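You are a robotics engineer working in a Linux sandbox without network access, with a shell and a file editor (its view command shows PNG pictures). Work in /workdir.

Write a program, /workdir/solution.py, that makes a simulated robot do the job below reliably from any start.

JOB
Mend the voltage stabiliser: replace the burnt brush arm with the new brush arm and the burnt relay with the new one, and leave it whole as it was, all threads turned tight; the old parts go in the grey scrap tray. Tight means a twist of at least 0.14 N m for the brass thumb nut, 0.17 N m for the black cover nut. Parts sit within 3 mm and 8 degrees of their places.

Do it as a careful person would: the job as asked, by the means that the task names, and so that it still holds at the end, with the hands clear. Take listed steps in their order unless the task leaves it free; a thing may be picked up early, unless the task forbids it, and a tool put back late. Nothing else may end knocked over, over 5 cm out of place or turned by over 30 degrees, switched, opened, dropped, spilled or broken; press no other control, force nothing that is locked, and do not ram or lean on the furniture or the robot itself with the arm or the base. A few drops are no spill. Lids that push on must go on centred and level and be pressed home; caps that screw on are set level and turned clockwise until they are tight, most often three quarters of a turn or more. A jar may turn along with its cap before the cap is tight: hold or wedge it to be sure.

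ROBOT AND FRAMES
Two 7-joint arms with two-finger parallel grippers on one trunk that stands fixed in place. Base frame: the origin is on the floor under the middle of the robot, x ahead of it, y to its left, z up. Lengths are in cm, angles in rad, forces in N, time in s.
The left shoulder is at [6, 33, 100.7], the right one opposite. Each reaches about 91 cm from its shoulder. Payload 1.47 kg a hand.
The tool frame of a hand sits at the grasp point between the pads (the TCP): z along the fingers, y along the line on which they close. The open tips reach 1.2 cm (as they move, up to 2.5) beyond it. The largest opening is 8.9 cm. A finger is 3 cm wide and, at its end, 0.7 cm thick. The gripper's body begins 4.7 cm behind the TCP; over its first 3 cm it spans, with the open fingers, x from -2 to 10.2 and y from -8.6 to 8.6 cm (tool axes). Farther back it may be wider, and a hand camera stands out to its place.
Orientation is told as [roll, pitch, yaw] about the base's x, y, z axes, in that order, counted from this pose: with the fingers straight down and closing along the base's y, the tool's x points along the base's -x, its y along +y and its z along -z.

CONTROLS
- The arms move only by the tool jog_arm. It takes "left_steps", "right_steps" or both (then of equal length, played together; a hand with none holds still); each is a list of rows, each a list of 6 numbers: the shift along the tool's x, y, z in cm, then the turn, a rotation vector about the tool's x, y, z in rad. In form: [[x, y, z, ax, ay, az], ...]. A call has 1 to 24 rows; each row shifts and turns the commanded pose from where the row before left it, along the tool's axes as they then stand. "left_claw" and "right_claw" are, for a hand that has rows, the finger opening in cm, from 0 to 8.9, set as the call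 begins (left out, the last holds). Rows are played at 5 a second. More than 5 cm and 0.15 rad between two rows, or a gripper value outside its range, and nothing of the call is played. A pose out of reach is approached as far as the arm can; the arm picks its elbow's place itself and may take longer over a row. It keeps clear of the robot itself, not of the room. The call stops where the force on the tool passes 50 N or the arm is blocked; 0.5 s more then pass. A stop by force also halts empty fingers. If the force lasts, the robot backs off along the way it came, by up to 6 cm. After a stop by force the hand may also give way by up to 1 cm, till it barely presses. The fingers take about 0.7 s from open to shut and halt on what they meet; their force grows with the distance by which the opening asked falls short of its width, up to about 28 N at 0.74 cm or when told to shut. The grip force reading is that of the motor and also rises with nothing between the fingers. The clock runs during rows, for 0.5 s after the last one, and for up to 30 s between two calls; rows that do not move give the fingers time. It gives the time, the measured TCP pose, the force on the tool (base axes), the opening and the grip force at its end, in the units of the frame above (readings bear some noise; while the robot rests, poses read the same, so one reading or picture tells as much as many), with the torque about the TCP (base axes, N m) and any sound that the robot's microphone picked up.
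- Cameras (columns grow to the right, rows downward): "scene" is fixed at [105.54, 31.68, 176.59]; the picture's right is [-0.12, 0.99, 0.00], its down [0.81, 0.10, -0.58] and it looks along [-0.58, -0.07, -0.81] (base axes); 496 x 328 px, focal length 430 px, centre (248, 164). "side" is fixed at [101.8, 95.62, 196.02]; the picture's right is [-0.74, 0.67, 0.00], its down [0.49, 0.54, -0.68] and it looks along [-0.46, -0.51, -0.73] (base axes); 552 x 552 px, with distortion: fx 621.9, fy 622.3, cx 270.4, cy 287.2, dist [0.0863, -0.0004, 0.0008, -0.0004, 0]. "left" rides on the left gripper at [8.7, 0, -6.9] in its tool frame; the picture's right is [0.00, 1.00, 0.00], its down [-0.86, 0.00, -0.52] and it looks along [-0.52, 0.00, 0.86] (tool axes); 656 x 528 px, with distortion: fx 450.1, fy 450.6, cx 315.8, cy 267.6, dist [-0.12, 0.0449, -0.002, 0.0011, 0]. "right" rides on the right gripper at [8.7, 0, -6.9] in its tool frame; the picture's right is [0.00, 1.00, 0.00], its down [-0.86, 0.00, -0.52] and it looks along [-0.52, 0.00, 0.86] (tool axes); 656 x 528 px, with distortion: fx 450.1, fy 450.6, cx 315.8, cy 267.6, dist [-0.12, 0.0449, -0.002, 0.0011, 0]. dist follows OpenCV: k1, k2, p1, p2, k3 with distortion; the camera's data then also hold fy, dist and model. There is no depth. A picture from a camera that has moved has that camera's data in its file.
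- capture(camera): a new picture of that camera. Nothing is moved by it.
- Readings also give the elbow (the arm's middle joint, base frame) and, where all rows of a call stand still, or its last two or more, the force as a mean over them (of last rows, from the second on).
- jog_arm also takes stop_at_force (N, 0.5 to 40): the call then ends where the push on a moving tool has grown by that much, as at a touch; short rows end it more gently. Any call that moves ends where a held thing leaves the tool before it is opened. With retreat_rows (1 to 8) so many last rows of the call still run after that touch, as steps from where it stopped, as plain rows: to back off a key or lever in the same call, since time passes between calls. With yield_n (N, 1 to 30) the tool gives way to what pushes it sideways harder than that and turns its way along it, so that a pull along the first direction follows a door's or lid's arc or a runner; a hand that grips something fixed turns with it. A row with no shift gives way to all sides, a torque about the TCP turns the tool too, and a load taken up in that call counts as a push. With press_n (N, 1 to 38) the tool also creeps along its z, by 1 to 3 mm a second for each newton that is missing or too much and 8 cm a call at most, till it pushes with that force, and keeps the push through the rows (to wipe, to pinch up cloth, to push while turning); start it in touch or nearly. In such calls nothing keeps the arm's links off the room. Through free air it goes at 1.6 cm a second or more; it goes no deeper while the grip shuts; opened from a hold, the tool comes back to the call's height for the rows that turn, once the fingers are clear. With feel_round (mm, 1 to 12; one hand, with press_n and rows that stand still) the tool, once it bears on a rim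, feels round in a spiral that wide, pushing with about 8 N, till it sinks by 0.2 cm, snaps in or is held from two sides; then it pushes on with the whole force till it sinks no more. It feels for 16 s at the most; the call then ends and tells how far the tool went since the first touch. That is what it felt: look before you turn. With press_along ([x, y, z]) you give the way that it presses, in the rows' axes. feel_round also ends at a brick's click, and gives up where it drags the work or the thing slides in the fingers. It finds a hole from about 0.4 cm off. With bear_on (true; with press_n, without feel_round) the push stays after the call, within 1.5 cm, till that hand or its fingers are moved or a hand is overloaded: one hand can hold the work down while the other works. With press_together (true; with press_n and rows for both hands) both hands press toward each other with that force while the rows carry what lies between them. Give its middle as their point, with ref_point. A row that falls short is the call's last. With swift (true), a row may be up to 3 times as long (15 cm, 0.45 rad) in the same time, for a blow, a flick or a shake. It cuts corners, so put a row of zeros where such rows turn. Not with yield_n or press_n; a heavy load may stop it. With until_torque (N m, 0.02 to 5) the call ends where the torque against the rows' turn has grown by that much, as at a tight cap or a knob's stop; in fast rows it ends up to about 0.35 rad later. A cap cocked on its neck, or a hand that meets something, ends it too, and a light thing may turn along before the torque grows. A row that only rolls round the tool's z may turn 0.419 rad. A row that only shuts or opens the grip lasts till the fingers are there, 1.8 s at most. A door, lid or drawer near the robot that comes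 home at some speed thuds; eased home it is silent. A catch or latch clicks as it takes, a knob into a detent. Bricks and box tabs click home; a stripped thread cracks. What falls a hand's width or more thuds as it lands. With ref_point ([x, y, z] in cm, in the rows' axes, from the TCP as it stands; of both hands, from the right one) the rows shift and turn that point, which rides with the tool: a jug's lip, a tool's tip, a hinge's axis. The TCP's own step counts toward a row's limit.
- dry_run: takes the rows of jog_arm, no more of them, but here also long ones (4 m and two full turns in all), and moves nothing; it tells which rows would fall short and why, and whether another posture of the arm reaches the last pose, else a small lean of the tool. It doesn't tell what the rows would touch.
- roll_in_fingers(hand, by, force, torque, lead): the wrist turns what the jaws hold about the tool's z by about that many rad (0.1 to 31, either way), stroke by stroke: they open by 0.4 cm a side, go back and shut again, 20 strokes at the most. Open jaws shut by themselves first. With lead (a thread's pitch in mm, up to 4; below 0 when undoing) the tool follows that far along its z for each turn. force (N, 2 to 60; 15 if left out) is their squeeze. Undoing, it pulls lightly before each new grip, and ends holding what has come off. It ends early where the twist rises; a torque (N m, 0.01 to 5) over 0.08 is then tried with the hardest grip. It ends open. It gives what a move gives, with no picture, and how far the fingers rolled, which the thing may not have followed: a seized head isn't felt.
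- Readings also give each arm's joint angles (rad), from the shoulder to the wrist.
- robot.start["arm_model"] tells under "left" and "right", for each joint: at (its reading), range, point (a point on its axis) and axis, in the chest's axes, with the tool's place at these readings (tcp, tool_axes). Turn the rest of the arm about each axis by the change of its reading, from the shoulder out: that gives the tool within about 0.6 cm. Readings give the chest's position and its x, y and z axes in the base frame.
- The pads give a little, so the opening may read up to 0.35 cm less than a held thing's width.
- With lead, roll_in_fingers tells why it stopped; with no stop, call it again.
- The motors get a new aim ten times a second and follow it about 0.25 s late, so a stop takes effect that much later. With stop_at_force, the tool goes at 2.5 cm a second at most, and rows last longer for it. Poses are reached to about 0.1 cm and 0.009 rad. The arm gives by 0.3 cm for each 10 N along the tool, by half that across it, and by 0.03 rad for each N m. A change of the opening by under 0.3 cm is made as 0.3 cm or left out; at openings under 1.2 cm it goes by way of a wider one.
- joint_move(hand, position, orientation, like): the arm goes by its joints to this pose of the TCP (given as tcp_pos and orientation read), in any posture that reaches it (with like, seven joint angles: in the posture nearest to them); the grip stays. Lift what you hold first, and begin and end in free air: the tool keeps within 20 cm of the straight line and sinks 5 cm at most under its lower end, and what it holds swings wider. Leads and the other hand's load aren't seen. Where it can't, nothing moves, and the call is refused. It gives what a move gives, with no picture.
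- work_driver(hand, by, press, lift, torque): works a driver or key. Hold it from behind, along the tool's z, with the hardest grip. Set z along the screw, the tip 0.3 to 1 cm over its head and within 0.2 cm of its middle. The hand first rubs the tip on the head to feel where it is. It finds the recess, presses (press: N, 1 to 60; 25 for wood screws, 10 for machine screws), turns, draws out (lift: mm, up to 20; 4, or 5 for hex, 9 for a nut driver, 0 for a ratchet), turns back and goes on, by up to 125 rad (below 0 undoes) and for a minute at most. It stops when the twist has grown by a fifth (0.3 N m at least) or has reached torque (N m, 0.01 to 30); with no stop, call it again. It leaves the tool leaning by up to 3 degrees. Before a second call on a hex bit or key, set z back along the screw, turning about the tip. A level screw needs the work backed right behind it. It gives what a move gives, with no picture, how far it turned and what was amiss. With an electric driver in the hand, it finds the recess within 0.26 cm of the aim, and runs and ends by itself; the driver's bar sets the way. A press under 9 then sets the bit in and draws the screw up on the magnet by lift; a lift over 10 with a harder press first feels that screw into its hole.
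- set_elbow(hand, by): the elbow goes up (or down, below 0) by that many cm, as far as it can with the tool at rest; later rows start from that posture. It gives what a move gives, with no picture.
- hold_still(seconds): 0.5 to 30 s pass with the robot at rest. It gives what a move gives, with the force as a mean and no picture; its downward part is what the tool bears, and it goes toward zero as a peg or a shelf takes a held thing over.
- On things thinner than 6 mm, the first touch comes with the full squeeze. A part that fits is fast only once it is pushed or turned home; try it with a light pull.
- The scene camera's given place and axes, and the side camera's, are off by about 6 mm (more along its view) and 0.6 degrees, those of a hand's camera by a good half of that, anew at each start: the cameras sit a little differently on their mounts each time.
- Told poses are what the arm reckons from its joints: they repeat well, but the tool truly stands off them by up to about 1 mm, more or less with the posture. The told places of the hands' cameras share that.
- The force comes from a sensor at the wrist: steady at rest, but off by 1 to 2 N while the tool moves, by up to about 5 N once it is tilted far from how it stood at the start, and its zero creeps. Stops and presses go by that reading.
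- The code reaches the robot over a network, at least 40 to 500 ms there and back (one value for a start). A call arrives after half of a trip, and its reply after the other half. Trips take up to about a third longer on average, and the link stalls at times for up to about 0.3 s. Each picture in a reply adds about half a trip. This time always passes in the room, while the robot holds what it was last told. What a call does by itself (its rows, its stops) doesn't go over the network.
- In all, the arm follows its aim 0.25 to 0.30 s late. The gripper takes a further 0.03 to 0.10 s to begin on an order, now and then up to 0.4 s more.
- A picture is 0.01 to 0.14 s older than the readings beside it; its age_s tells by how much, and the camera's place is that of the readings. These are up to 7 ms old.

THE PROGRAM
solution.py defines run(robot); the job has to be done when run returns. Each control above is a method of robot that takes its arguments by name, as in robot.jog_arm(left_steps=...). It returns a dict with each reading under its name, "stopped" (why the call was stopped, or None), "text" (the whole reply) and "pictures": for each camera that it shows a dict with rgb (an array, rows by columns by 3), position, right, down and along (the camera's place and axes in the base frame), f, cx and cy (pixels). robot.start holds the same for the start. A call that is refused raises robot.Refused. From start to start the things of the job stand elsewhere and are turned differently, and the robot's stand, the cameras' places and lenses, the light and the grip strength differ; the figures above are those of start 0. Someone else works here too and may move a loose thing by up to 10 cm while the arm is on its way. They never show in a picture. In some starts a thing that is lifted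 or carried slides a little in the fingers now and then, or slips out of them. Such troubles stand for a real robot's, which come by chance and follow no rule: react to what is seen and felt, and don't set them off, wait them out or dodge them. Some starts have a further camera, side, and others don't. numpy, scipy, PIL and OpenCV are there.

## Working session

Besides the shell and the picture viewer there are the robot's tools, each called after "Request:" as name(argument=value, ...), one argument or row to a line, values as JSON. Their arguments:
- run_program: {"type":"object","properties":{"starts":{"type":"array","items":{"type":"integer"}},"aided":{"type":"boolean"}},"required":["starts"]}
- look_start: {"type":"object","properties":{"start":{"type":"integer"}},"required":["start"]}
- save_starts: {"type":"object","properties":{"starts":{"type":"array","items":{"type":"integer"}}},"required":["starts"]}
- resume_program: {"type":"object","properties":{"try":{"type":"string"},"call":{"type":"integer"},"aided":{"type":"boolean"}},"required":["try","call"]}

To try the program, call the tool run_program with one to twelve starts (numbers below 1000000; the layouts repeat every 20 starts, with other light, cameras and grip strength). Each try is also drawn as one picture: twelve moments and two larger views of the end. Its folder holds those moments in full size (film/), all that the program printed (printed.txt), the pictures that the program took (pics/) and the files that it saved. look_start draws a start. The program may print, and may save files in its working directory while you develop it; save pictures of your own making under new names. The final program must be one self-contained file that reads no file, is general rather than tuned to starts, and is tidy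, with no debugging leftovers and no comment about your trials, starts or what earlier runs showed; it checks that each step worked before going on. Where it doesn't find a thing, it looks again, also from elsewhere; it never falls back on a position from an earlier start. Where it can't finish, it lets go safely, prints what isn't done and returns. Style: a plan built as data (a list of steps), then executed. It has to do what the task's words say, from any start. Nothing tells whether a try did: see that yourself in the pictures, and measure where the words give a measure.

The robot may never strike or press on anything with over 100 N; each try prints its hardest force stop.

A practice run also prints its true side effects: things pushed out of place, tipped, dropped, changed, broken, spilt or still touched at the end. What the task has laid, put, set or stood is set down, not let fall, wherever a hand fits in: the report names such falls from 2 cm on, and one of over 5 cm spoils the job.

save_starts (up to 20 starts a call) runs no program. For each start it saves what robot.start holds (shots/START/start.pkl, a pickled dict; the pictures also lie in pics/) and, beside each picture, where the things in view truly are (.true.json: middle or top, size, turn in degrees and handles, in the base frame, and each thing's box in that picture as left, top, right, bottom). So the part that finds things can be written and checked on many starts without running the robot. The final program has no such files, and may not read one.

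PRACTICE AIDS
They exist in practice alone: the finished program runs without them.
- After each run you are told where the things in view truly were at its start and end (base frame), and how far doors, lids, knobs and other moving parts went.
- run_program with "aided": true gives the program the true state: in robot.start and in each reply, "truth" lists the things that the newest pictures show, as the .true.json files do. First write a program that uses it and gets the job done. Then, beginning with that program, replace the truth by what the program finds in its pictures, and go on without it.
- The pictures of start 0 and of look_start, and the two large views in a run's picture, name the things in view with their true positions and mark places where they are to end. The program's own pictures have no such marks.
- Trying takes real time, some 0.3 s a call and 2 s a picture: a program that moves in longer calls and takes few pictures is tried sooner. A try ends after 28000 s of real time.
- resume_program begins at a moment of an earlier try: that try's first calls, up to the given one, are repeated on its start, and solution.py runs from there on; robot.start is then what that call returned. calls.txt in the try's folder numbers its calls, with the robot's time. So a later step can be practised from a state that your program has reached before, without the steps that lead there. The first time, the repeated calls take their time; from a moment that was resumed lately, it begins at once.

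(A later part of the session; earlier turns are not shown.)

```bash
cd /workdir && cat src/f_job.py
```

```text
# ---------------------------------------------------------------- handling the parts

TWISTS = {"brass nut": 0.24, "first cover nut": 0.27, "second cover nut": 0.27}  # N m, well over tight
HANDLES = [grip_from_above(SHAPES["cover"], 10.15, yaw)._replace(opening=3.4) for yaw in (0, np.pi)]
HANDLES += [grip._replace(pose=grip.pose @ Pose(2.2 * UP, rot([0, lean, 0])) @ Pose(-2.5 * UP), cost=3)
            for grip in HANDLES for lean in (0.45, -0.45)]

# A way to lay a part down: the quarter turns then left to upright, and the hand's lean with its camera up.
Turning = namedtuple("Turning", "left cost grip grasp lean")


class Job(Bench):
    """The steps of the job. Each can be run again after a trouble, from whatever state that has left."""

    def __init__(self, robot):
        super().__init__(robot)
        self.home = None  # where the stabiliser stood, while it is drawn nearer
        self.holding_down = False
        self.failed_holds = 0
        self.outline = None  # where the camera saw the part in the hand, in the tool's frame
        self.doubts = 0  # how many troubles there were with the present grasp

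    def fits(self, tool, grip, relief, care=1.0):
        """Whether the hand can be at a pose, and come to it from above."""
        hand = self.hand
        return (hand.overreach(tool.raised(4)) <= 0.9 - 0.3 * care and abs(hand.twist_at(tool)) < 3 - 0.2 * care
                and relief.room(tool, grip, care) > 0.27 * care - 0.1 and hand.linkage.ease(tool) > 0.04 + 0.06 * care)

    def strain(self, tool):
        """A cost for how far the wrist is rolled at a pose."""
        return 0.1 * self.hand.twist_at(tool) ** 2

    def choices(self, name, part, *places, care=1.0, worst=np.inf):
        """The grips that fit a part at a pose, best first; the wrist's roll at further places counts too."""
        relief = self.relief(without=name)
        options = HANDLES if name == "cover" else grips(SHAPES[name], part)
        options = [grip for grip in options if grip.cost < worst]
        options.sort(key=lambda grip: grip.cost + sum(self.strain(p @ grip.pose) for p in (part, *places)))
        return (grip for grip in options if self.fits(part @ grip.pose, grip, relief, care))

    def any_grips(self, name, count):
        """The best grips on a loose part, with as much room around the hand as its place allows.

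        The right hand takes over if the part lies too far off for the left one.
        """
        above = pointing_down(*self.middle(name)).raised(7)
        for care in (1.0, 1.0, 0.6, 0.3, 0.0):
            options = list(islice(self.choices(name, self.at[name], care=care), count))
            if options:
                return options
            if self.left.overreach(above) > 0 > self.right.overreach(above):
                self.work_with(self.right)
        raise NoGrip(f"there is no way to grip the {name}")

    def reach(self, name, grip):
        """Brings the open fingers down around a part, after a last look."""
        hand, shape = self.hand, SHAPES[name]
        seen = self.casing() if name in self.fitted else name
        last = self.at[name]
        across = (last @ grip.pose).R[:, 1]
        away = unit(UP - across * across[2])
        above = (last @ grip.pose).shifted(away * (2.8 if name == "cover" else shape.size + 0.8))
        self.descend(above, grip.opening)
        view = self.look()
        if not self.sight(seen, view) and seen == name and likeness(view, shape.marks, last)[0] < 0.2:
            self.find(name)
            if length(self.middle(name) - last @ shape.middle) > 0.6:
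                raise Trouble(f"the {name} is no longer where it was")
            self.at[name] = last
            self.descend(above, grip.opening)
        goal = self.at[name] @ grip.pose
        hand.move(goal.shifted(away * (away @ (hand.pose.p - goal.p))))
        if not hand.feel(goal, 6, 0.4):
            hand.settle(goal)
        elif hand.pose.p[2] > goal.p[2] + 0.3:
            raise Trouble(f"the fingers met something on their way to the {name}")

    def shut_on(self, name, grip):
        hand = self.hand
        hand.claw(0)
        if abs(hand.opening - grip.width + 0.03) > 0.3:
            hand.claw(grip.opening)
            raise Trouble(f"the fingers did not close on the {name}")

    def keep(self, name, grip):
        """Notes that a part is in the hand: squared and centred by the fingers."""
        planned, shape = grip.pose.inverse(), SHAPES[name]
        miss = self.hand.pose.inverse() @ self.middle(name) - planned @ shape.middle
        self.held, self.grip, self.grasp = name, grip, planned.shifted(np.clip(miss, -0.3, 0.3) * [1, 0, 1])
        self.hand.load, self.doubts = grip.width, 0
        self.outline = self.held_outline(self.hand.view(), self.grasp)

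    def take(self, name, grip):
        """Picks a part up."""
        self.reach(name, grip)
        self.shut_on(name, grip)
        self.keep(name, grip)
        self.lift_out(name)

    def lift_out(self, name):
        """Draws the part in the hand straight up, until it is free of its seat."""
        hand, fitted = self.hand, name in self.fitted
        self.fitted.discard(name)
        caught = hand.feel(hand.pose.raised(SEATS[name].entry + 0.4 if fitted else 1.2), 12 if fitted else 9, 0.4)
        if name == "cover" and not caught:
            sunk = -self.relief().gap(hand.pose @ self.grasp @ SHAPES[name].points, 1.0)
            caught = hand.feel(hand.within_reach(hand.pose.raised(max(sunk + 0.8, 0.5))), 12, 0.5)
        if caught:
            if name != "cover":
                self.let_go()
                self.astray.add(name)
            raise Trouble(f"the {name} is caught")

    def held_outline(self, view, near):
        """Where a view shows the part in the hand, in the tool's frame; None if it is not clearly seen."""
        shifts = [0, 0, 0], [0, 0, 0.4], [0.3, 0, 0.2], [-0.3, 0, 0.2]
        pose, grade = match([view], SHAPES[self.held], [view.tool @ near.shifted(by) for by in shifts],
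                            (0, 2, 4), 0.25, 0.2, view.tool.R)
        return view.tool.inverse() @ pose if grade >= GOOD else None

    def check_grasp(self, view):
        """Corrects how the part sits in the fingers, if it has slid since they closed on it.

        It is likeliest to slide downwards, and the camera is least sure of a shift along its line of sight.
        """
        before, now = self.outline, self.outline and self.held_outline(view, self.outline)
        if now:
            middle = SHAPES[self.held].middle
            ray, down = unit(before @ middle - LENS.p), view.tool.R[2] * [1, 0, 1]
            likely = 0.25 * np.outer(down, down) + 0.02 * np.diag([1, 0, 1])
            doubt = 0.25 * np.outer(ray, ray) + 0.003 * np.eye(3)
            slide = likely @ np.linalg.solve(likely + doubt, now @ middle - before @ middle)
            if length(slide) > 0.2:
                self.grasp, self.outline = self.grasp.shifted(slide), before.shifted(slide)

    def let_go(self):
        hand, name = self.hand, self.held
        hand.ease_off()
        self.at[name] = hand.pose @ self.grasp
        hand.load, self.held = 0.0, None
        hand.claw(self.grip.opening)

    def landing(self, name, grip, grasp, axes, place, relief):
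        """The tool's pose with a part's middle over a place and lowered to rest, and the gap then left under it."""
        shape = SHAPES[name]
        tool = Pose(place - axes @ (grasp @ shape.middle), axes)
        under_part, under_hand = relief.gap(tool @ grasp @ shape.points, 0.8), relief.room(tool, grip) - 0.2
        return tool.raised(-min(under_part, under_hand)), max(under_part - under_hand, 0.0)

    def set_down(self, goal):
        """Lowers the part in the hand until it rests, near a pose of the tool, and lets it go."""
        hand = self.hand
        self.descend(goal.raised(2.2))
        hand.tare()
        if not hand.feel(goal.raised(0.5), 4, 0.3) and not hand.feel(goal.raised(-3)):
            raise Trouble(f"the {self.held} found nothing to rest on")
        self.let_go()

    # ---- parking parts, and standing them up

    def turnings(self, name, options):
        """The ways to lay a part on the bench by leaning the hand, the most upright and the easiest first."""
        shape, flat, ways = SHAPES[name], Relief(self.level, []), []
        for grip, grasp in options:
            up = grasp.R[:, 2]
            first = up if abs(up[1]) < 0.5 else grasp.R[:, np.abs(grasp.R[1]).argmin()]
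            for quarters in range(4):
                top = rot([0, quarters * np.pi / 2, 0]) @ first
                tilt, left = np.arctan2(top[0], -top[2]), round(1 - top @ up)
                spare = np.clip(leeway(shape, top @ grasp.R, np.cross([0, 1, 0], top) @ grasp.R) - 0.35, 0, 0.4)
                for short in {0.0, spare}:
                    lean = tilt - np.clip(tilt, -short, short)
                    if -0.75 < lean < 1.15:
                        drop = self.landing(name, grip, grasp, DOWN @ rot([0, lean, 0]), self.seat(name).p, flat)[1]
                        if drop < 0.02 + 2 * spare:
                            ways.append(Turning(left, grip.cost + abs(lean) + 2 * (drop + short), grip, grasp, lean))
        return sorted(ways, key=lambda way: way[:2])

    def placings(self, name, way, places):
        """The tool's poses that lay a part down in a given way on one of some places."""
        hand, relief, flat = self.hand, self.relief(without=name), Relief(self.level, [])
        for place in places:
            for twist in (0, 0.8, -0.8, 1.6, -1.6, 2.4, -2.4):
                axes = hand.down_at(place.p, twist).R @ rot([0, way.lean, 0])
                tool, _ = self.landing(name, way.grip, way.grasp, axes, place.p, flat)
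                if hand.overreach(tool) > -34 and self.fits(tool, way.grip, relief, 0.6 if self.held else 1.0):
                    yield tool

    def leads_on(self, name, part, left):
        """Whether a part at a pose can next be seated or, with some quarter turns left, be turned further."""
        if not left:
            return self.seat_grip(name, part, 2.6) is not None
        ways = self.turnings(name, [(grip, grip.pose.inverse()) for grip in self.choices(name, part)])
        return bool(ways) and ways[0].left < left

    def parking(self, name, options):
        """A grip out of some, and the tool's pose that then lays a part on the bench as upright as it can be.

        It looks for a pose from which the next grip gets further: to a more upright pose, or to the seat.
        """
        shape, places = SHAPES[name], self.free_places(name, np.zeros((1, 3)))[::15]
        ways = self.turnings(name, options)
        for way in ways[:6] + ways[6::10]:
            last = way.left == 0 and (shape.period == 0 or name.startswith("burnt"))
            tools = list(islice(self.placings(name, way, places), 1 if last else 75))
            for tool in () if last else tools[::5]:
                lying = at_rest(shape, tool @ way.grasp, 0.7)
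                lying = lying.raised(self.level - (lying @ shape.points)[:, 2].min())
                if self.leads_on(name, lying, way.left):
                    return way.grip, tool
            if tools:
                return way.grip, tools[0]
        raise Trouble(f"there is no way to set the {name} down")

    def park(self):
        """Sets the part in the hand down on a free place of the bench."""
        name = self.held
        if name == "cover":
            goal = self.reserved["cover"].raised(-0.8) @ self.grasp.inverse()
        else:
            _, goal = self.parking(name, [(self.grip, self.grasp)])
        self.set_down(goal)
        pose = self.at[name]
        if name == "cover" or (SHAPES[name].period == 0 and abs(pose.R[2, 2]) > 0.99):
            pose = at_rest(SHAPES[name], pose)
            self.at[name] = pose.raised(self.level - (pose @ SHAPES[name].points)[:, 2].min())
        else:
            self.astray.add(name)
        self.work_with(self.left)

    def stand_up(self, name):
        """Moves a loose part to the open bench, turning it towards upright."""
        options = [(grip, grip.pose.inverse()) for grip in self.any_grips(name, None)]
        self.take(name, options[0][0] if name == "cover" else self.parking(name, options)[0])
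        self.park()

    # ---- taking parts out

    def nut_grip(self, name, twist):
        grip, seat = grip_from_above(SHAPES[name], 0.28), self.seat(name)
        self.at[name] = seat
        return grip._replace(pose=seat.inverse() @ self.hand.down_at(seat @ grip.pose.p, twist))

    def wind_back(self, name, grip, twist, height):
        """Rolls the open fingers back for a new stroke, and keeps them centred on a nut."""
        hand = self.hand
        hand.roll(twist - hand.twist, then=[STILL])
        centred = Pose(self.seat(name) @ grip.pose.p, rot_z(hand.pose.yaw + np.pi) @ DOWN).raised(height)
        if length(centred.p - hand.pose.p) > 0.12:
            hand.move(centred)

    def unscrew(self, name):
        """Turns a nut off its stud, and keeps hold of it."""
        hand, grip = self.hand, self.nut_grip(name, STROKE)
        self.reach(name, grip)
        for stroke in range(14):
            height = min(0.08 * stroke, 0.45)
            if stroke:
                self.wind_back(name, grip, STROKE, height)
            hand.tare()
            self.shut_on(name, grip)
            hand.roll(-STROKE - hand.twist, PITCH, then=[hand.rise(0.2), STILL, STILL, STILL])
            if hand.push[2] > -1.8:
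                hand.jog([hand.rise(0.3), STILL, STILL, STILL])
                if hand.push[2] > -2.5:
                    self.at[name] = hand.pose @ grip.pose.inverse()
                    self.keep(name, grip)
                    self.lift_out(name)
                    return
                hand.jog([hand.rise(-0.3)])
            hand.jog([hand.rise(-0.2)])
            hand.claw(grip.opening)
        raise Trouble(f"the {name} does not come off")

    def hold_pose(self):
        """The side of a wall beside the relay, and the right hand's pose with its finger tips on that wall."""
        hand, chassis, found = self.right, self.at["chassis"], []
        for side, along in ((-1, 6.9), (1, 4.8)):
            for bearing, worth in ((50, 1.0), (130, 1.0), (35, 0.5), (22, 0.3)):
                for tilt in np.radians([60, 68, 52]):
                    roll = -side * np.pi / 2 * (1 if bearing < 90 else -1)
                    R = leaning(chassis.yaw + side * np.radians(bearing) + np.pi, tilt, roll)
                    lowest = min((R @ [0, y, tip_reach(0)] for y in (-0.6, 0.6)), key=lambda p: p[2])
                    pose = Pose(chassis @ [along, side * 5.85, WALL_TOP] - lowest, R)
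                    ease = min(hand.linkage.ease(pose), hand.linkage.ease(pose.raised(9)), 0.6)
                    found.append((worth * ease * (1 if side < 0 else 0.25), side, pose))
        found = sorted((f for f in found if f[0] > 0), key=lambda f: -f[0])
< truncated lines 290-345 >
...nd, off its seat or from wherever it lies."""
        if self.held == name:
            return
        self.find(name, STROKE - 0.6 if name in TWISTS and name in self.fitted else None)
        if name in self.fitted and name in TWISTS:
            return self.unscrew(name)
        if name in self.fitted and SEATS[name] is RELAY_SEAT:
            return self.unplug(name)
        self.take(name, self.any_grips(name, 1)[0])

    def take_off(self, name):
        """Takes a part off the stabiliser and sets it on the bench."""
        self.fetch(name)
        self.park()

    def scrap_pose(self):
        """The tool's pose that lays the part in the hand on a free part of the scrap tray's floor."""
        hand, relief, tray, shape = self.hand, self.relief(), self.at["scrap tray"], SHAPES[self.held]
        bearing, found = hand.linkage.bearing(tray.p), []
        for tilt in np.radians([0, 12, 24, 36, 46, 55, 63]):
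            for twist in (0, np.pi / 2, -np.pi / 2):
                axes = leaning(bearing, tilt, np.pi + twist)
                for shift in lattice(3, 1.0):
                    tool, _ = self.landing(self.held, self.grip, self.grasp, axes, tray @ shift, relief)
                    part = tray.inverse() @ tool @ self.grasp @ shape.points
                    spare = (SHAPES["scrap tray"].high - np.abs(part))[:, :2].min()
                    if spare > 1.2 and part[:, 2].min() < 2.1 and hand.overreach(tool.raised(5)) <= 0.6:
                        crowding = max(3 - length(shift), 0) * 0.15 + max(2.2 - spare, 0)
                        found.append((tilt + 0.2 * abs(twist) + part[:, 2].min() + crowding, tool))
        for _, tool in sorted(found, key=lambda f: f[0]):
            if hand.linkage.ease(tool) > 0.1:
                return tool
        raise Trouble("there is no way into the scrap tray")

    def in_scrap_tray(self, name):
        return (np.abs(self.at["scrap tray"].inverse() @ self.middle(name)) < [6, 5, 3.5]).all()

    def check_scrapped(self, name):
        """Looks whether a part that has been let go lies in the scrap tray."""
        shape, floor = SHAPES[name], self.at["scrap tray"] @ lattice(5, 0.4, (1.0, 1.4, 2.4))
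        views = [self.screened(name, self.look_at(self.middle(name), 14))]
        pose, grade = hunt(views, shape, blobs(views, shape, floor, 4))
        if grade >= GOOD:
            self.at[name] = pose
        if grade < GOOD or not self.in_scrap_tray(name):
            self.locate(name)
        if not self.in_scrap_tray(name):
            raise Trouble(f"the {name} has not stayed in the scrap tray")

    def scrap(self, name):
        """Lays a burnt part in the scrap tray, unless it has come to lie where no hand fits in there."""
        try:
            self.fetch(name)
        except NoGrip:
            if not self.in_scrap_tray(name):
                raise
            return self.work_with(self.left)
        self.check_grasp(self.hand.view())
        self.find("scrap tray", 0.0)
        self.descend(self.scrap_pose().raised(4))
        last = self.at["scrap tray"]
        if not self.sight("scrap tray", self.look(), 13) or self.at["scrap tray"].away(last) > 0.6:
            self.find("scrap tray", 0.0)
        self.set_down(self.scrap_pose())
        self.check_scrapped(name)
        self.work_with(self.left)

    # ---- putting parts in

    def seating(self, name, grip, grasp, relief, care):
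        """The tool's pose that has a part on its seat, if there is room for the hand."""
        turns = np.arange(0, 2 * np.pi, np.pi / 6) if SHAPES[name].period == 0 else [0.0]
        tools = sorted((self.seat(name).turned(turn) @ grasp.inverse() for turn in turns), key=self.strain)
        return next((tool for tool in tools if self.fits(tool, grip, relief, care)), None)

    def seat_grip(self, name, part, worst):
        """The best grip with which an upright part can be taken from a pose and seated, if there is one."""
        relief, seats = self.relief(without=name), [self.seat(name)] * bool(SHAPES[name].period)
        options = self.choices(name, part, *seats, worst=worst) if part.tilt < 0.3 or name == "cover" else ()
        return next((grip for grip in options if self.seating(name, grip, grip.pose.inverse(), relief, 1.0)), None)

    def fetch_for_seat(self, name):
        """Gets a part into the hand in a grip with which it can be seated, and gives the tool's pose for that."""
        for _ in range(8):
            if self.held != name:
                self.find(name)
            if self.held == name or name in self.fitted:
                self.fetch(name)
                relief = self.relief()
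                planned = self.seating(name, self.grip, self.grasp, relief, 0.7)
                planned = planned or self.seating(name, self.grip, self.grasp, relief, 0.0)
                if planned:
                    return planned
                self.park()
                continue
            grip = self.seat_grip(name, self.at[name], 4.4)
            if grip:
                self.take(name, grip)
            else:
                self.stand_up(name)
        raise Trouble(f"the {name} cannot be held the right way")

    def present(self, name):
        """Brings a part to just above its seat. Gives the tool's pose with the part seated."""
        hand, entry = self.hand, 8.8 if name == "cover" else SEATS[name].entry
        if not self.held and "cover" not in self.astray and self.at["cover"].away(self.at["chassis"]) > 15:
            self.find("chassis")
        elif not self.held and name != "cover":
            self.find("cover")
        planned = self.fetch_for_seat(name)
        seated = self.seat(name).inverse() @ planned @ self.grasp
        self.travel(planned.raised(entry + 1.4))
        if name != "cover" and not self.sight(self.casing(), self.look(), 13):
            self.find("chassis")
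        self.descend((self.seat(name) @ seated @ self.grasp.inverse()).raised(entry + 1.4))
        view = hand.view()
        self.check_grasp(view)
        if name != "cover":
            self.sight(self.casing(), view.hide(view.tool @ self.grasp @ SHAPES[name].points))
        goal = self.seat(name) @ seated @ self.grasp.inverse()
        hand.move(goal.raised(entry + 0.5), pace=0.5)
        hand.settle(goal.raised(entry + 0.5))
        hand.tare()
        return goal

    def thread_on(self, goal, depth):
        """Lowers a part over its studs, feeling round where it catches. Tells whether it got to within a depth."""
        hand = self.hand
        for _ in range(3):
            hand.feel(hand.pose.at_height(goal.p[2] - 0.4), 3.5, 0.12 if hand.pose.p[2] < goal.p[2] + 3 else 0.25)
            for options in ({}, {"feel_round": 4}):
                caught = hand.pose.p[2]
                if caught - goal.p[2] < depth:
                    return hand.pose.away(goal) < 0.6
                hand.press(7, 0.4 if options else 1, **options)
                if hand.pose.p[2] < caught - 0.3:
                    break
            else:
                return False
            hand.ease_off()
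        return hand.pose.p[2] - goal.p[2] < depth and hand.pose.away(goal) < 0.6

    def leave_fitted(self, name):
        self.let_go()
        self.fitted.add(name)
        self.at[name] = self.seat(name)

    def proud(self, name):
        """How much higher a fitted part stands than it does when home, as the finger tips feel it."""
        top = self.seat(name) @ (SHAPES[name].high * UP)
        return self.touch(top, self.seat(name).yaw) - top[2]

    def put_on(self, name):
        """Puts the cover over its studs, or the brush arm over its stud and pin."""
        hand = self.hand
        goal = self.present(name)
        if not self.thread_on(goal, 0.35 if name == "cover" else 1.2):
            raise Trouble(f"the {name} does not go over its stud")
        hub = hand.pose @ self.grasp
        for turn in (0.07, -0.07, 0.14, -0.14, None):
            if hand.pose.p[2] - goal.p[2] < 0.35:
                return self.leave_fitted(name)
            if turn is None:
                raise Trouble(f"the {name} does not go over its pin")
            hand.move((hub.turned(turn) @ self.grasp.inverse()).raised(0.3))
            hand.feel(hand.pose.at_height(goal.p[2] - 0.4), 4)

    def screw_on(self, name):
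        """Puts a nut on its stud and turns it tight."""
        hand = self.hand
        if name in self.fitted:
            self.locate(name)
        if name not in self.fitted:
            goal = self.present(name)
            if not self.thread_on(goal, SEATS[name].entry - 0.3):
                raise Trouble(f"the {name} does not go over its stud")
            self.leave_fitted(name)
            hand.move(hand.pose.raised(2.5))
        grip = self.nut_grip(name, -STROKE)
        self.reach(name, grip._replace(pose=grip.pose.raised(0.4)))
        for stroke in range(10):
            if stroke:
                self.wind_back(name, grip, -STROKE, max(0.45 - 0.08 * stroke, 0.05))
            self.shut_on(name, grip)
            hand.jog([hand.rise(-0.1)] * (stroke == 0))
            risen = hand.roll(STROKE - hand.twist, PITCH, until_torque=0.12)
            hand.claw(grip.opening)
            if risen and stroke > 2:
                break
        self.wind_back(name, grip, 0.0, 0.05)
        for _ in range(3):
            reply = self.robot.roll_in_fingers(hand="left", by=12, force=28, torque=TWISTS[name], lead=10 * PITCH)
            if "torque asked" in (hand.read(reply) or ""):
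                break
            self.wind_back(name, grip, 0.0, 0.05)
        else:
            self.take_off(name)
            self.astray.add(name)
            raise Trouble(f"the {name} does not get tight")
        if self.proud(name) > 0.25:
            self.fetch(name)
            raise Trouble(f"the {name} is tight before it is down")

    def plug_in(self, name):
        """Puts a relay's blades into the socket and presses it home."""
        hand = self.hand
        if name in self.fitted and not self.held:
            self.find(name)
        else:
            goal = self.present(name)
            hand.feel(goal, 3, 0.1)
            for reach in (2, 4, 4):
                if hand.pose.p[2] - goal.p[2] > 0.6:
                    hand.press(8, 0.4, feel_round=reach)
                    hand.ease_off()
            if hand.pose.p[2] - goal.p[2] > 0.68:
                raise Trouble(f"the {name} does not find its slots")
            hand.bear(36, goal.p[2] - 0.2)
            hand.relax()
            self.leave_fitted(name)
        if self.proud(name) > 0.15:
            hand.tare()
            hand.bear(40)
            hand.relax()
            if self.proud(name) > 0.22:
                self.fetch(name)
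                raise Trouble(f"the {name} is not home")

    # ---- the stabiliser as a whole

    def slide(self, goal):
        """Draws the closed stabiliser over the bench by its handle."""
        hand, grip = self.hand, next(self.choices("cover", self.at["cover"], worst=1), HANDLES[0])
        self.reach("cover", grip)
        self.shut_on("cover", grip)
        start = hand.pose
        hand.jog([hand.rise(0.3), STILL])
        hand.feel(start.shifted((goal.p - self.at["cover"].p) * [1, 1, 0]).raised(0.3), 32, 0.3)
        hand.jog([hand.rise(-0.3), STILL])
        hand.claw(grip.opening)
        self.update("cover", self.at["cover"].shifted((hand.pose.p - start.p) * [1, 1, 0]))
        self.find("cover")
        if self.at["cover"].away(goal) > 1:
            raise Trouble("the stabiliser did not slide to its place")

    def make_room(self):
        """Draws the stabiliser within reach if it is not, and chooses a place for its cover."""
        hand = self.hand
        self.find("cover")
        cover = self.at["cover"]
        tools = [pointing_down(*(cover @ p)) for p in ([7, 4, 16], [-7, -4, 16], [0, 0, 24])]
        shift = max((hand.within_reach(tool).p - tool.p for tool in tools), key=length)
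        if shift.any():
            self.home = self.home or cover
            self.slide(cover.shifted(shift + 0.7 * unit(shift)))
        places = self.free_places("cover", block((-8.6, 8.6), (-6.1, 6.1), (0,), 2))
        if not places:
            raise Trouble("there is no free place for the cover")
        self.reserved["cover"] = places[0]

    def put_back(self):
        if self.home:
            self.find("cover")
            self.slide(self.home)

    def recover(self):
        """Frees both hands after a trouble, and notes a part that has left the fingers."""
        hand, name = self.hand, self.held
        width, hand.load = hand.load, 0.0
        hand.relax()
        hand.jog([STILL] * 3)
        if name and (hand.opening < 0.4 or name in self.fitted):
            self.held = None
            if name not in self.fitted:
                self.at[name] = hand.pose @ self.grasp
                self.astray.add(name)
            hand.claw(self.grip.opening)
        elif name:
            hand.load = hand.opening
            self.grip = self.grip._replace(width=width)
        hand.feel(hand.within_reach(hand.pose.raised(3)), 15, 0.5)
        if self.holding_down:
            self.stand_by(hand.pose)
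            self.release_chassis()
        if hand.swivel > 0.9:
            self.straighten()
        self.doubts += 1
        if self.held and (self.doubts > 1 or hand is self.right):
            self.park()
            self.astray.add(name)
        self.work_with(self.left)

    def withdraw(self):
        """Takes the empty hand away from the bench."""
        if self.held:
            self.park()
        self.travel(self.rest(self.hand), 8.9)


PLAN = [
    ("survey",),
    ("calibrate",),
    ("find_spares",),
    ("make_room",),
    ("take_off", "first cover nut"),
    ("take_off", "second cover nut"),
    ("take_off", "cover"),
    ("inspect",),
    ("take_off", "brass nut"),
    ("scrap", "burnt arm"),
    ("put_on", "new arm"),
    ("screw_on", "brass nut"),
    ("scrap", "burnt relay"),
    ("plug_in", "new relay"),
    ("put_on", "cover"),
    ("screw_on", "first cover nut"),
    ("screw_on", "second cover nut"),
    ("put_back",),
    ("withdraw",),
]
TRIES = 6


def attempt(job, step, *names):
    """Runs a step until it works. Gives None, or the last trouble."""
    trouble = None
    for _ in range(TRIES):
        try:
            if trouble:
                print(f"Trying again, because {trouble}.")
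                job.recover()
            getattr(job, step)(*names)
            return None
        except Exception as caught:
            trouble = caught
    return trouble


def run(robot):
    job = Job(robot)
    for index, step in enumerate(PLAN):
        trouble = attempt(job, *step)
        if trouble:
            print(f"Stopped: {trouble}. Not done:", "; ".join(" ".join(s).replace("_", " ") for s in PLAN[index:]))
            attempt(job, "recover")
            attempt(job, "withdraw")
            return
    print("The stabiliser is mended and closed.")
```

```bash
cd /workdir && cat src/e_bench.py
```

```text
# ---------------------------------------------------------------- what is known of the bench

BENCH_GUESS = 76.0
GOOD = 0.5  # the grade from which a fit is believed
FIXTURES = ("cover", "chassis", "spares tray", "scrap tray")


class Bench:
    """Where the things are, and the looks and moves that keep track of them."""

    def __init__(self, robot):
        self.robot = robot
        self.left, self.right = Hand(robot, "left"), Hand(robot, "right")
        self.hand = self.left  # the hand at work: the right one only fetches what the left one cannot
        self.level = BENCH_GUESS
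        self.at = {}  # where each thing was last seen or put
        self.solids = {name: list(shape.solids) for name, shape in SHAPES.items()}
        self.fitted = {"chassis", "cover", "first cover nut", "second cover nut",
                       "brass nut", "burnt arm", "burnt relay"}
        self.seats = {name: seat.pose for name, seat in SEATS.items()}
        self.astray = set()  # the parts that may have fallen over or away
        self.held, self.grip, self.grasp = None, None, None  # the part in the hand, and its pose in the tool's frame
        self.grid = np.stack(np.meshgrid(np.arange(15.0, 95), np.arange(-60.0, 110), indexing="ij"), -1)
        self.top, self.bare = None, None  # the cells of the grid that are on the bench, and where its wood is bare
        self.reserved = {}  # the places kept free for things
        self.label = None  # the print on the new relay, by which its ends and sides are told apart

    def seat(self, name):
        return self.at["chassis"] @ self.seats[name]

    def middle(self, name):
        return self.at[name] @ SHAPES[name].middle

    def casing(self):
        """What is to be seen of the stabiliser."""
        return "cover" if "cover" in self.fitted else "chassis"

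    def update(self, name, pose):
        """Notes a thing's new pose; what is fitted to the stabiliser goes along with it."""
        if name == self.casing():
            change = pose @ self.at[name].inverse()
            self.at.update({other: change @ self.at[other] for other in self.fitted if other in self.at})
        self.at[name] = pose

    def relief(self, without=None):
        """The heights of all things but the part in the hand; of one more, only what sticks out of its body."""
        solids = [pose @ solid for name, pose in self.at.items() if name not in (without, self.held, *self.astray)
                  for solid in self.solids[name]]
        if without not in (None, self.held, "cover"):
            solids += [self.at[without] @ solid for solid in self.solids[without][1:]]
        return Relief(self.level, solids)

    # ---- moving

    def travel(self, goal, claw=None):
        """Goes to a pose, or to as near above it as is safe, in an arc over what stands in the way."""
        hand, relief, gap = self.hand, self.relief(), 1.2 if self.held else 2.0
        load = self.grasp @ SHAPES[self.held].points if self.held else np.zeros((0, 3))

        def clear(pose, *openings):
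            points = np.concatenate([load, *(p for o in openings for p in hand_points(round(o, 1), round(o, 1)))])
            return pose.p[2] + gap - relief.gap(pose @ points, 2.0)

        openings = hand.opening, hand.opening if claw is None else claw
        if clear(hand.pose, *openings) > hand.pose.p[2] + 0.3:
            hand.move(hand.within_reach(hand.pose.at_height(clear(hand.pose, *openings))), pace=1.5)
        if hand.swivel > 1.4 and not self.held:
            self.straighten()
        way = hand.way_to(hand.within_reach(goal.at_height(max(goal.p[2], clear(goal, *openings)))), 2.8)
        need, index = np.array([clear(pose, *openings) for pose in way]), np.arange(len(way))
        heights = (need - 2.0 * np.maximum(np.abs(index - index[:, None]) - 1, 0)).max(1)
        way = [hand.within_reach(pose.at_height(max(height, pose.p[2]))) for pose, height in zip(way, heights)]
        if way[0].p[2] > hand.pose.p[2] + 1:
            hand.move(way[0], pace=2.0)
        hand.arrive([hand.pose] + way[1:], claw)

    def straighten(self):
        """Brings the arm back to its usual posture, high over the bench."""
        hand = self.hand
        high = hand.pose.at_height(max(hand.pose.p[2], self.level + 24))
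        hand.feel(hand.within_reach(high), 15, 0.5)
        ahead = hand.linkage.shoulder + 48 * rot_z(hand.linkage.bearing(high.p))[:, 0]
        hand.swing(hand.down_at(ahead).at_height(self.level + 26))

    def descend(self, goal, claw=None):
        """Goes to above a pose, and then warily down to it."""
        self.travel(goal, claw)
        if length(goal.p - self.hand.pose.p) > 0.3 and self.hand.feel(goal, 7, 0.5):
            raise Trouble("the hand met something on its way down")

    def rest(self, hand):
        """Where a hand waits, out of the other one's way."""
        if hand is self.right:
            return pointing_down(28, -52, self.level + 30, 1.2)
        return hand.down_at(hand.linkage.shoulder + [30, 18, 8])

    def work_with(self, hand):
        """Lets a hand take over from the other, empty one."""
        if hand is not self.hand:
            self.travel(self.rest(self.hand))
            self.hand = hand

    # ---- looking

    def look(self):
        """A picture of the hand's camera, with the part in the hand left out."""
        view = self.hand.view()
        return view.hide(view.tool @ self.grasp @ SHAPES[self.held].points) if self.held else view

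    def look_at(self, place, distance, twist=None):
        """A picture from over a place; with no twist given, the wrist stays about as it is."""
        twist = np.clip(self.hand.twist, -2, 2) if twist is None else twist
        self.travel(self.hand.over(place, distance, twist), None if self.held else 7.0)
        return self.look()

    def sight(self, name, view, span=0.0):
        """Fits a thing in a view, at or within a span of where it was last seen."""
        shape, last = SHAPES[name], self.at[name]
        free = (0, 1, 5) if self.hand.mount.any() else (0, 1, 2, 5)
        pose, grade = match([view], shape, around(last, 0.25), free)
        if grade < 0.65 and span:
            elsewhere, rival = spot(self.screened(name, view), shape, last, span, free, partial(self.vacant, name))
            if rival > grade + 0.1:
                pose, grade = elsewhere, rival
        if grade < GOOD:
            return False
        if shape.period == np.pi and pose.R[:, 0] @ last.R[:, 0] < 0:
            pose = ends_swapped(shape, pose, pose.R[:, 2])
        self.update(name, pose.at_height(last.p[2]))
        return True

    def vacant(self, name, places):
        """At which of some places a thing can be: a big one only on the bench, a part not inside another one."""
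        if name in FIXTURES:
            cells = np.clip(places[:, :2] - self.grid[0, 0], 0, np.array(self.top.shape) - 1)
            return self.top[tuple(cells.round().astype(int).T)] > 0
        gaps = [np.hypot(*(places - self.middle(other)).T[:2]) for other in self.rivals(name)]
        return np.all([np.ones(len(places)), *[gap > 1.6 for gap in gaps]], 0)

    def rivals(self, name):
        """The other parts that could be taken for a part: the loose ones, and its twin wherever that is."""
        others = set() if name in FIXTURES else set(self.at) - {name, self.held, *self.astray, *FIXTURES}
        return [other for other in others if other not in self.fitted or SHAPES[other] is SHAPES[name]]

    def screened(self, name, view):
        """A view with a part's rivals left out."""
        for other in self.rivals(name):
            shape = SHAPES[other]
            view.hide(self.at[other] @ (shape.middle + 1.15 * (shape.solids[0] - shape.middle)))
        return view

    def find(self, name, twist=None):
        """Looks for a thing from above its last place, and then from elsewhere."""
        if name in self.fitted:
            name = self.casing()
        if name not in self.astray:
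            near = 15 if name in FIXTURES else 11
            for distance, turn in ((near, twist), (22, 0.0), (22, 2.1), (22, -2.1))[:4 if name in FIXTURES else 2]:
                last = self.at[name]
                if self.sight(name, self.look_at(self.aim(name), distance, turn), 13):
                    if self.at[name].away(last) > 1:
                        self.look_round(name)
                        self.sight(name, self.look_at(self.aim(name), near, twist), 2)
                    return
        if name in FIXTURES and name not in self.astray:
            raise Trouble(f"the {name} is not to be seen")
        self.locate(name)

    def aim(self, name):
        """The place to point at for a good view of a thing."""
        return self.at[name] @ [0, 0, 4] if name in ("cover", "chassis") else self.middle(name)

    def beside(self, name, place, span):
        """The big things, other than a named one, that stand in the open within a span of a place."""
        hidden = {name, self.held, *self.astray, *(self.fitted - {self.casing()})}
        return [other for other in FIXTURES if other not in hidden and self.at[other].away(Pose(place)) < span]

    def look_round(self, name):
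        """Checks on the big things beside one that has moved."""
        for other in self.beside(name, self.at[name].p, 20):
            self.sight(other, self.look_at(self.aim(other), 20), 13)

    def locate(self, name):
        """Searches for a part that may lie anywhere and on any side, in wider and wider steps along the bench."""
        self.astray.add(name)
        self.fitted.discard(name)
        shape, last, heading = SHAPES[name], self.middle(name), self.at[name].R[:, 0]
        far, near = (31, 16) if name == "cover" else (21, 12)
        for shift in ((0, 0), (0, 0), (-6, 16), (-6, -16), (8, 16), (8, -16), (0, 36), (0, -36)):
            centre = np.r_[last[:2] + shift, self.level + 2]
            turn = np.clip(self.hand.twist, -0.5, 0.5)
            views = [self.look_at(centre, far, turn + twist) for twist in (0.0, 2.0, -2.0)]
            for other in self.beside(name, centre, 16):
                self.sight(other, views[0], 13)
            pose, grade = self.scan(name, [self.screened(name, view) for view in views], centre)
            if grade > 0.3:
                middle = pose @ shape.middle
                views = [self.screened(name, self.look_at(middle, near, turn + twist)) for twist in (-2.0, 0.0, 2.0)]
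                pose, grade = refit(views, shape, pose)
                if grade < 0.7:
                    pose, grade = max((pose, grade), hunt(views, shape, middle + NEARBY), key=lambda m: m[1])
            if grade >= 0.42:
                if name == "cover" and pose.R[:, 0] @ heading < 0:
                    pose = ends_swapped(shape, pose, pose.R[:, 2])
                if name == "new relay" and self.label is not None:
                    pose = right_way_round(views, shape, pose, RELAY_LID, self.label)
                self.at[name] = at_rest(shape, pose)
                self.astray.discard(name)
                self.note_if_fitted(name)
                return
        raise Trouble(f"the {name} is not to be seen")

    def scan(self, name, views, centre):
        """The best fit of a stray part in some views, lying on whatever is near a centre."""
        shape, relief = SHAPES[name], self.relief()
        if name == "cover":
            places = centre + lattice(16, 1.2, np.arange(6.9, 20, 1.2))
            return hunt(views, shape, places[np.argsort(-patches(views, shape.cue, places, 3))[:700]])
        places = centre + lattice(15, 0.4, np.arange(-1.6, 11, 0.45))
        lying = (places[:, 2] > relief.under(places, 0) - 0.1) & (places[:, 2] < relief.under(places, 1.2) + shape.size)
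        return hunt(views, shape, blobs(views, shape, places[lying & self.vacant(name, places)]))

    def note_if_fitted(self, name):
        """Counts a part that has dropped back onto its stud or into its socket as fitted."""
        if name not in self.seats or any(SEATS[other] is SEATS[name] for other in self.fitted & set(SEATS)):
            return
        offset = self.seat(name).inverse() @ self.at[name]
        if length(offset.p[:2]) < 0.5 and offset.tilt < 0.25 and abs(offset.p[2]) < 0.7 * SEATS[name].entry:
            self.fitted.add(name)

    # ---- the first looks

    def survey(self):
        """Finds the stabiliser, the trays and the bare bench."""
        height = BENCH_GUESS + 30
        self.right.swing(pointing_down(44, -20, height, -0.3))
        views = [self.right.view()]
        self.right.move(self.rest(self.right))
        self.left.swing(pointing_down(44, 58, height, -0.3))
        views.append(self.left.view())
        for y, yaw in ((30, 0.9), (6, 0.4)):
            self.left.move(pointing_down(48, y, height, yaw))
            views.append(self.left.view())
        views.append(room_view(self.robot.capture(camera="scene")["pictures"]["scene"]))
        self.map_bench(views)
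        seed = upright(55, 10, BENCH_GUESS)
        for name in ("cover", "spares tray", "scrap tray"):
            for y in (-5, 20, 45, None):
                pose, grade = max((spot(view, SHAPES[name], seed, 55, (0, 1, 2, 5), partial(self.vacant, name))
                                   for view in views[::-1]), key=lambda m: m[1])
                if grade >= GOOD + 0.05 or y is None:
                    break
                self.left.move(self.left.over(np.array([58, y, BENCH_GUESS]), 32, 1.5))
                views.append(self.left.view())
            if grade < GOOD:
                raise Trouble(f"the {name} is not to be seen")
            self.at[name] = pose.at_height(BENCH_GUESS)
        self.at["chassis"] = self.at["cover"]
        self.at.update({name: self.seat(name) for name in ("first cover nut", "second cover nut")})

    def map_bench(self, views):
        cells = np.dstack([self.grid, np.full(self.grid.shape[:2], self.level)])
        wood, votes = 0.0, 0.0
        for view in views:
            pixels = view.project(cells)
            seen = view.sees(pixels) & ((cells - view.camera.p) @ view.camera.R[:, 2] > 5)
            wood = wood + seen * view.sample(cv2.GaussianBlur(view.cue("wood"), (0, 0), 2), pixels)
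            votes = votes + seen
        self.bare = cv2.medianBlur((wood > 0.4 * np.maximum(votes, 1)).astype(np.uint8), 5)
        broad = cv2.morphologyEx(self.bare, cv2.MORPH_OPEN, np.ones((5, 5)))
        patches = [p for p in cv2.findContours(broad, cv2.RETR_EXTERNAL, 1)[0] if cv2.contourArea(p) > 150]
        if not patches:
            raise Trouble("the bench is not to be seen")
        corners = cv2.boxPoints(cv2.minAreaRect(np.concatenate(patches)))
        self.top = cv2.fillConvexPoly(np.zeros_like(broad), corners.round().astype(np.int32), 1)

    def touch(self, point, yaw):
        """Feels with the shut finger tips for a surface near a point, and gives its height."""
        hand = self.hand
        probe = pointing_down(*point, yaw).raised(tip_reach(0))
        probe = min(probe, probe.turned(np.pi), key=lambda pose: abs(hand.twist_at(pose)))
        self.descend(probe.raised(1.8), 0)
        if not hand.feel(probe.raised(-1.8), 3, 0.2):
            raise Trouble("the finger tips found nothing to touch")
        touched = hand.pose
        hand.move(touched.raised(0.5))
        hand.feel(touched.raised(-0.4), 3, 0.06)
        return hand.pose.p[2] - tip_reach(0)

    def calibrate(self):
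        """Feels for the height of the cover, and corrects the left camera's mount by views of it."""
        hand = self.hand
        hand.mount[:] = 0
        self.find("cover", 0.0)
        cover = self.at["cover"]
        points = [cover @ [-s * 2.5, s * 3.6, COVER_TOP] for s in (1, -1)]
        self.level = self.touch(min(points, key=lambda p: hand.overreach(pointing_down(*p))), cover.yaw) - COVER_TOP
        rise = self.level - cover.p[2]
        self.at = {name: pose.raised(rise) for name, pose in self.at.items()}
        along, views = rot_z(hand.linkage.bearing(cover.p)), []
        for shift, twist, height in (((0, 0), -2.3, 17), ((0, 0), -0.8, 23), ((0, 0), 0.8, 17), ((0, 0), 2.3, 23),
                                     ((-6, 6), 1.2, 18), ((-6, -6), -1.2, 18)):
            self.travel(hand.down_at(cover.p + along @ [*shift, rise + height], twist), 8.9)
            views.append(hand.view())
        nuts = [piece for s in (1, -1) for piece in (circle(7 * s, 4 * s, 10.6, 1.17, "-red", -1),
                                                     circle(7 * s, 4 * s, 10.6, 0.27, count=12))]
        edges = Samples(*SHAPES["cover"].edges.pieces, *nuts)
        pose, share, _ = fit(views, edges, self.at["cover"], reaches=(24, 16, 10, 6, 4, 3, 2), calibrate=True)
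        if share < 0.6 or length(hand.mount[:3]) > 1.5:
            raise Trouble("the camera's views of the cover do not agree")
        self.update("cover", pose)

    def find_spares(self):
        """Finds the new parts in their tray."""
        self.find("spares tray", 0.0)
        tray = self.at["spares tray"]
        views = [self.look_at(tray.p, 16, twist) for twist in (0.6, -1.5)]
        for name, height in (("new arm", 1.4), ("new relay", 1.7)):
            pose, grade = max((spot(view, SHAPES[name], tray.raised(height), 7) for view in views), key=lambda m: m[1])
            if grade >= GOOD:
                self.at[name] = pose
                self.solids["spares tray"].append(tray.inverse() @ pose @ HOLDERS[name])
            else:
                self.at[name] = tray
                self.locate(name)
        if self.at["new relay"].R[:, 0] @ self.at["new arm"].R[:, 0] < 0:
            self.at["new relay"] = self.at["new relay"].turned(np.pi)
        prints = [lettering(view, RELAY_LID, self.at["new relay"]) for view in views]
        self.label = max((p for p in prints if p is not None), key=np.std, default=None)

    def inspect(self):
        """Finds which way round the open chassis stands, and where its parts sit."""
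        chassis, shape = self.at["chassis"], SHAPES["chassis"]
        for twist in (None, 2.1, -2.1):
            view = self.look_at(self.aim("chassis"), 17, twist)
            pose, grade = match([view], shape, around(chassis, 0.25) + around(chassis.turned(np.pi), 0.25))
            if grade < GOOD:
                pose, grade = spot(view, shape, chassis, 13)
            if grade >= GOOD:
                break
        else:
            raise Trouble("the open chassis is not to be seen")
        if np.cos(pose.yaw - chassis.yaw) < 0:
            for name in ("cover", "first cover nut", "second cover nut"):
                self.seats[name] = upright(0, 0, 0, np.pi) @ self.seats[name]
        self.at["chassis"] = pose
        self.at.update({name: self.seat(name) for name in ("brass nut", "burnt arm", "burnt relay")})

    # ---- free places

    def free_places(self, name, footprint):
        """Poses on the bare bench that have room for a footprint, the nearest to the stabiliser first."""
        taken = np.ones_like(self.bare)
        for other, pose in [*self.at.items(), *self.reserved.items()]:
            if other != name or other in self.fitted:
                outline = (pose @ SHAPES[other].points)[:, :2] - self.grid[0, 0]
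                cv2.fillConvexPoly(taken, cv2.convexHull(outline[:, ::-1].round().astype(np.int32)), 0)
        bare, top, clear = (cv2.distanceTransform(np.pad(m, 1), cv2.DIST_L2, 5)[1:-1, 1:-1]
                            for m in (self.bare, self.top, taken))
        room = np.min([bare + 1.5, top + 1.5 * (name == "cover"), clear], 0) * self.bare
        chassis, shoulder, found = self.at["chassis"], self.left.linkage.shoulder, []
        for turn in (0, 0.5, -0.5, 1, -1, np.pi / 2)[:6 if len(footprint) > 1 else 1]:
            cells = np.argwhere(room > 3)
            spread = (footprint @ rot_z(chassis.yaw + turn).T)[:, :2].round().astype(int)
            covered = np.clip(cells[:, None] + spread, 0, np.array(room.shape) - 1)
            for cell, least in zip(cells, room[covered[..., 0], covered[..., 1]].min(1)):
                pose = upright(*self.grid[tuple(cell)], self.level, chassis.yaw + turn)
                radius = length((pose.p - shoulder)[:2])
                if least > 3 and 36 < radius < 68:
                    awkward = 4 * abs(turn) + max(45 - radius, 0, 4 * (radius - 64))
                    found.append((pose.away(chassis) + 6 * max(8.5 - least, 0) + awkward, pose))
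        return [pose for _, pose in sorted(found, key=lambda f: f[0])]
```

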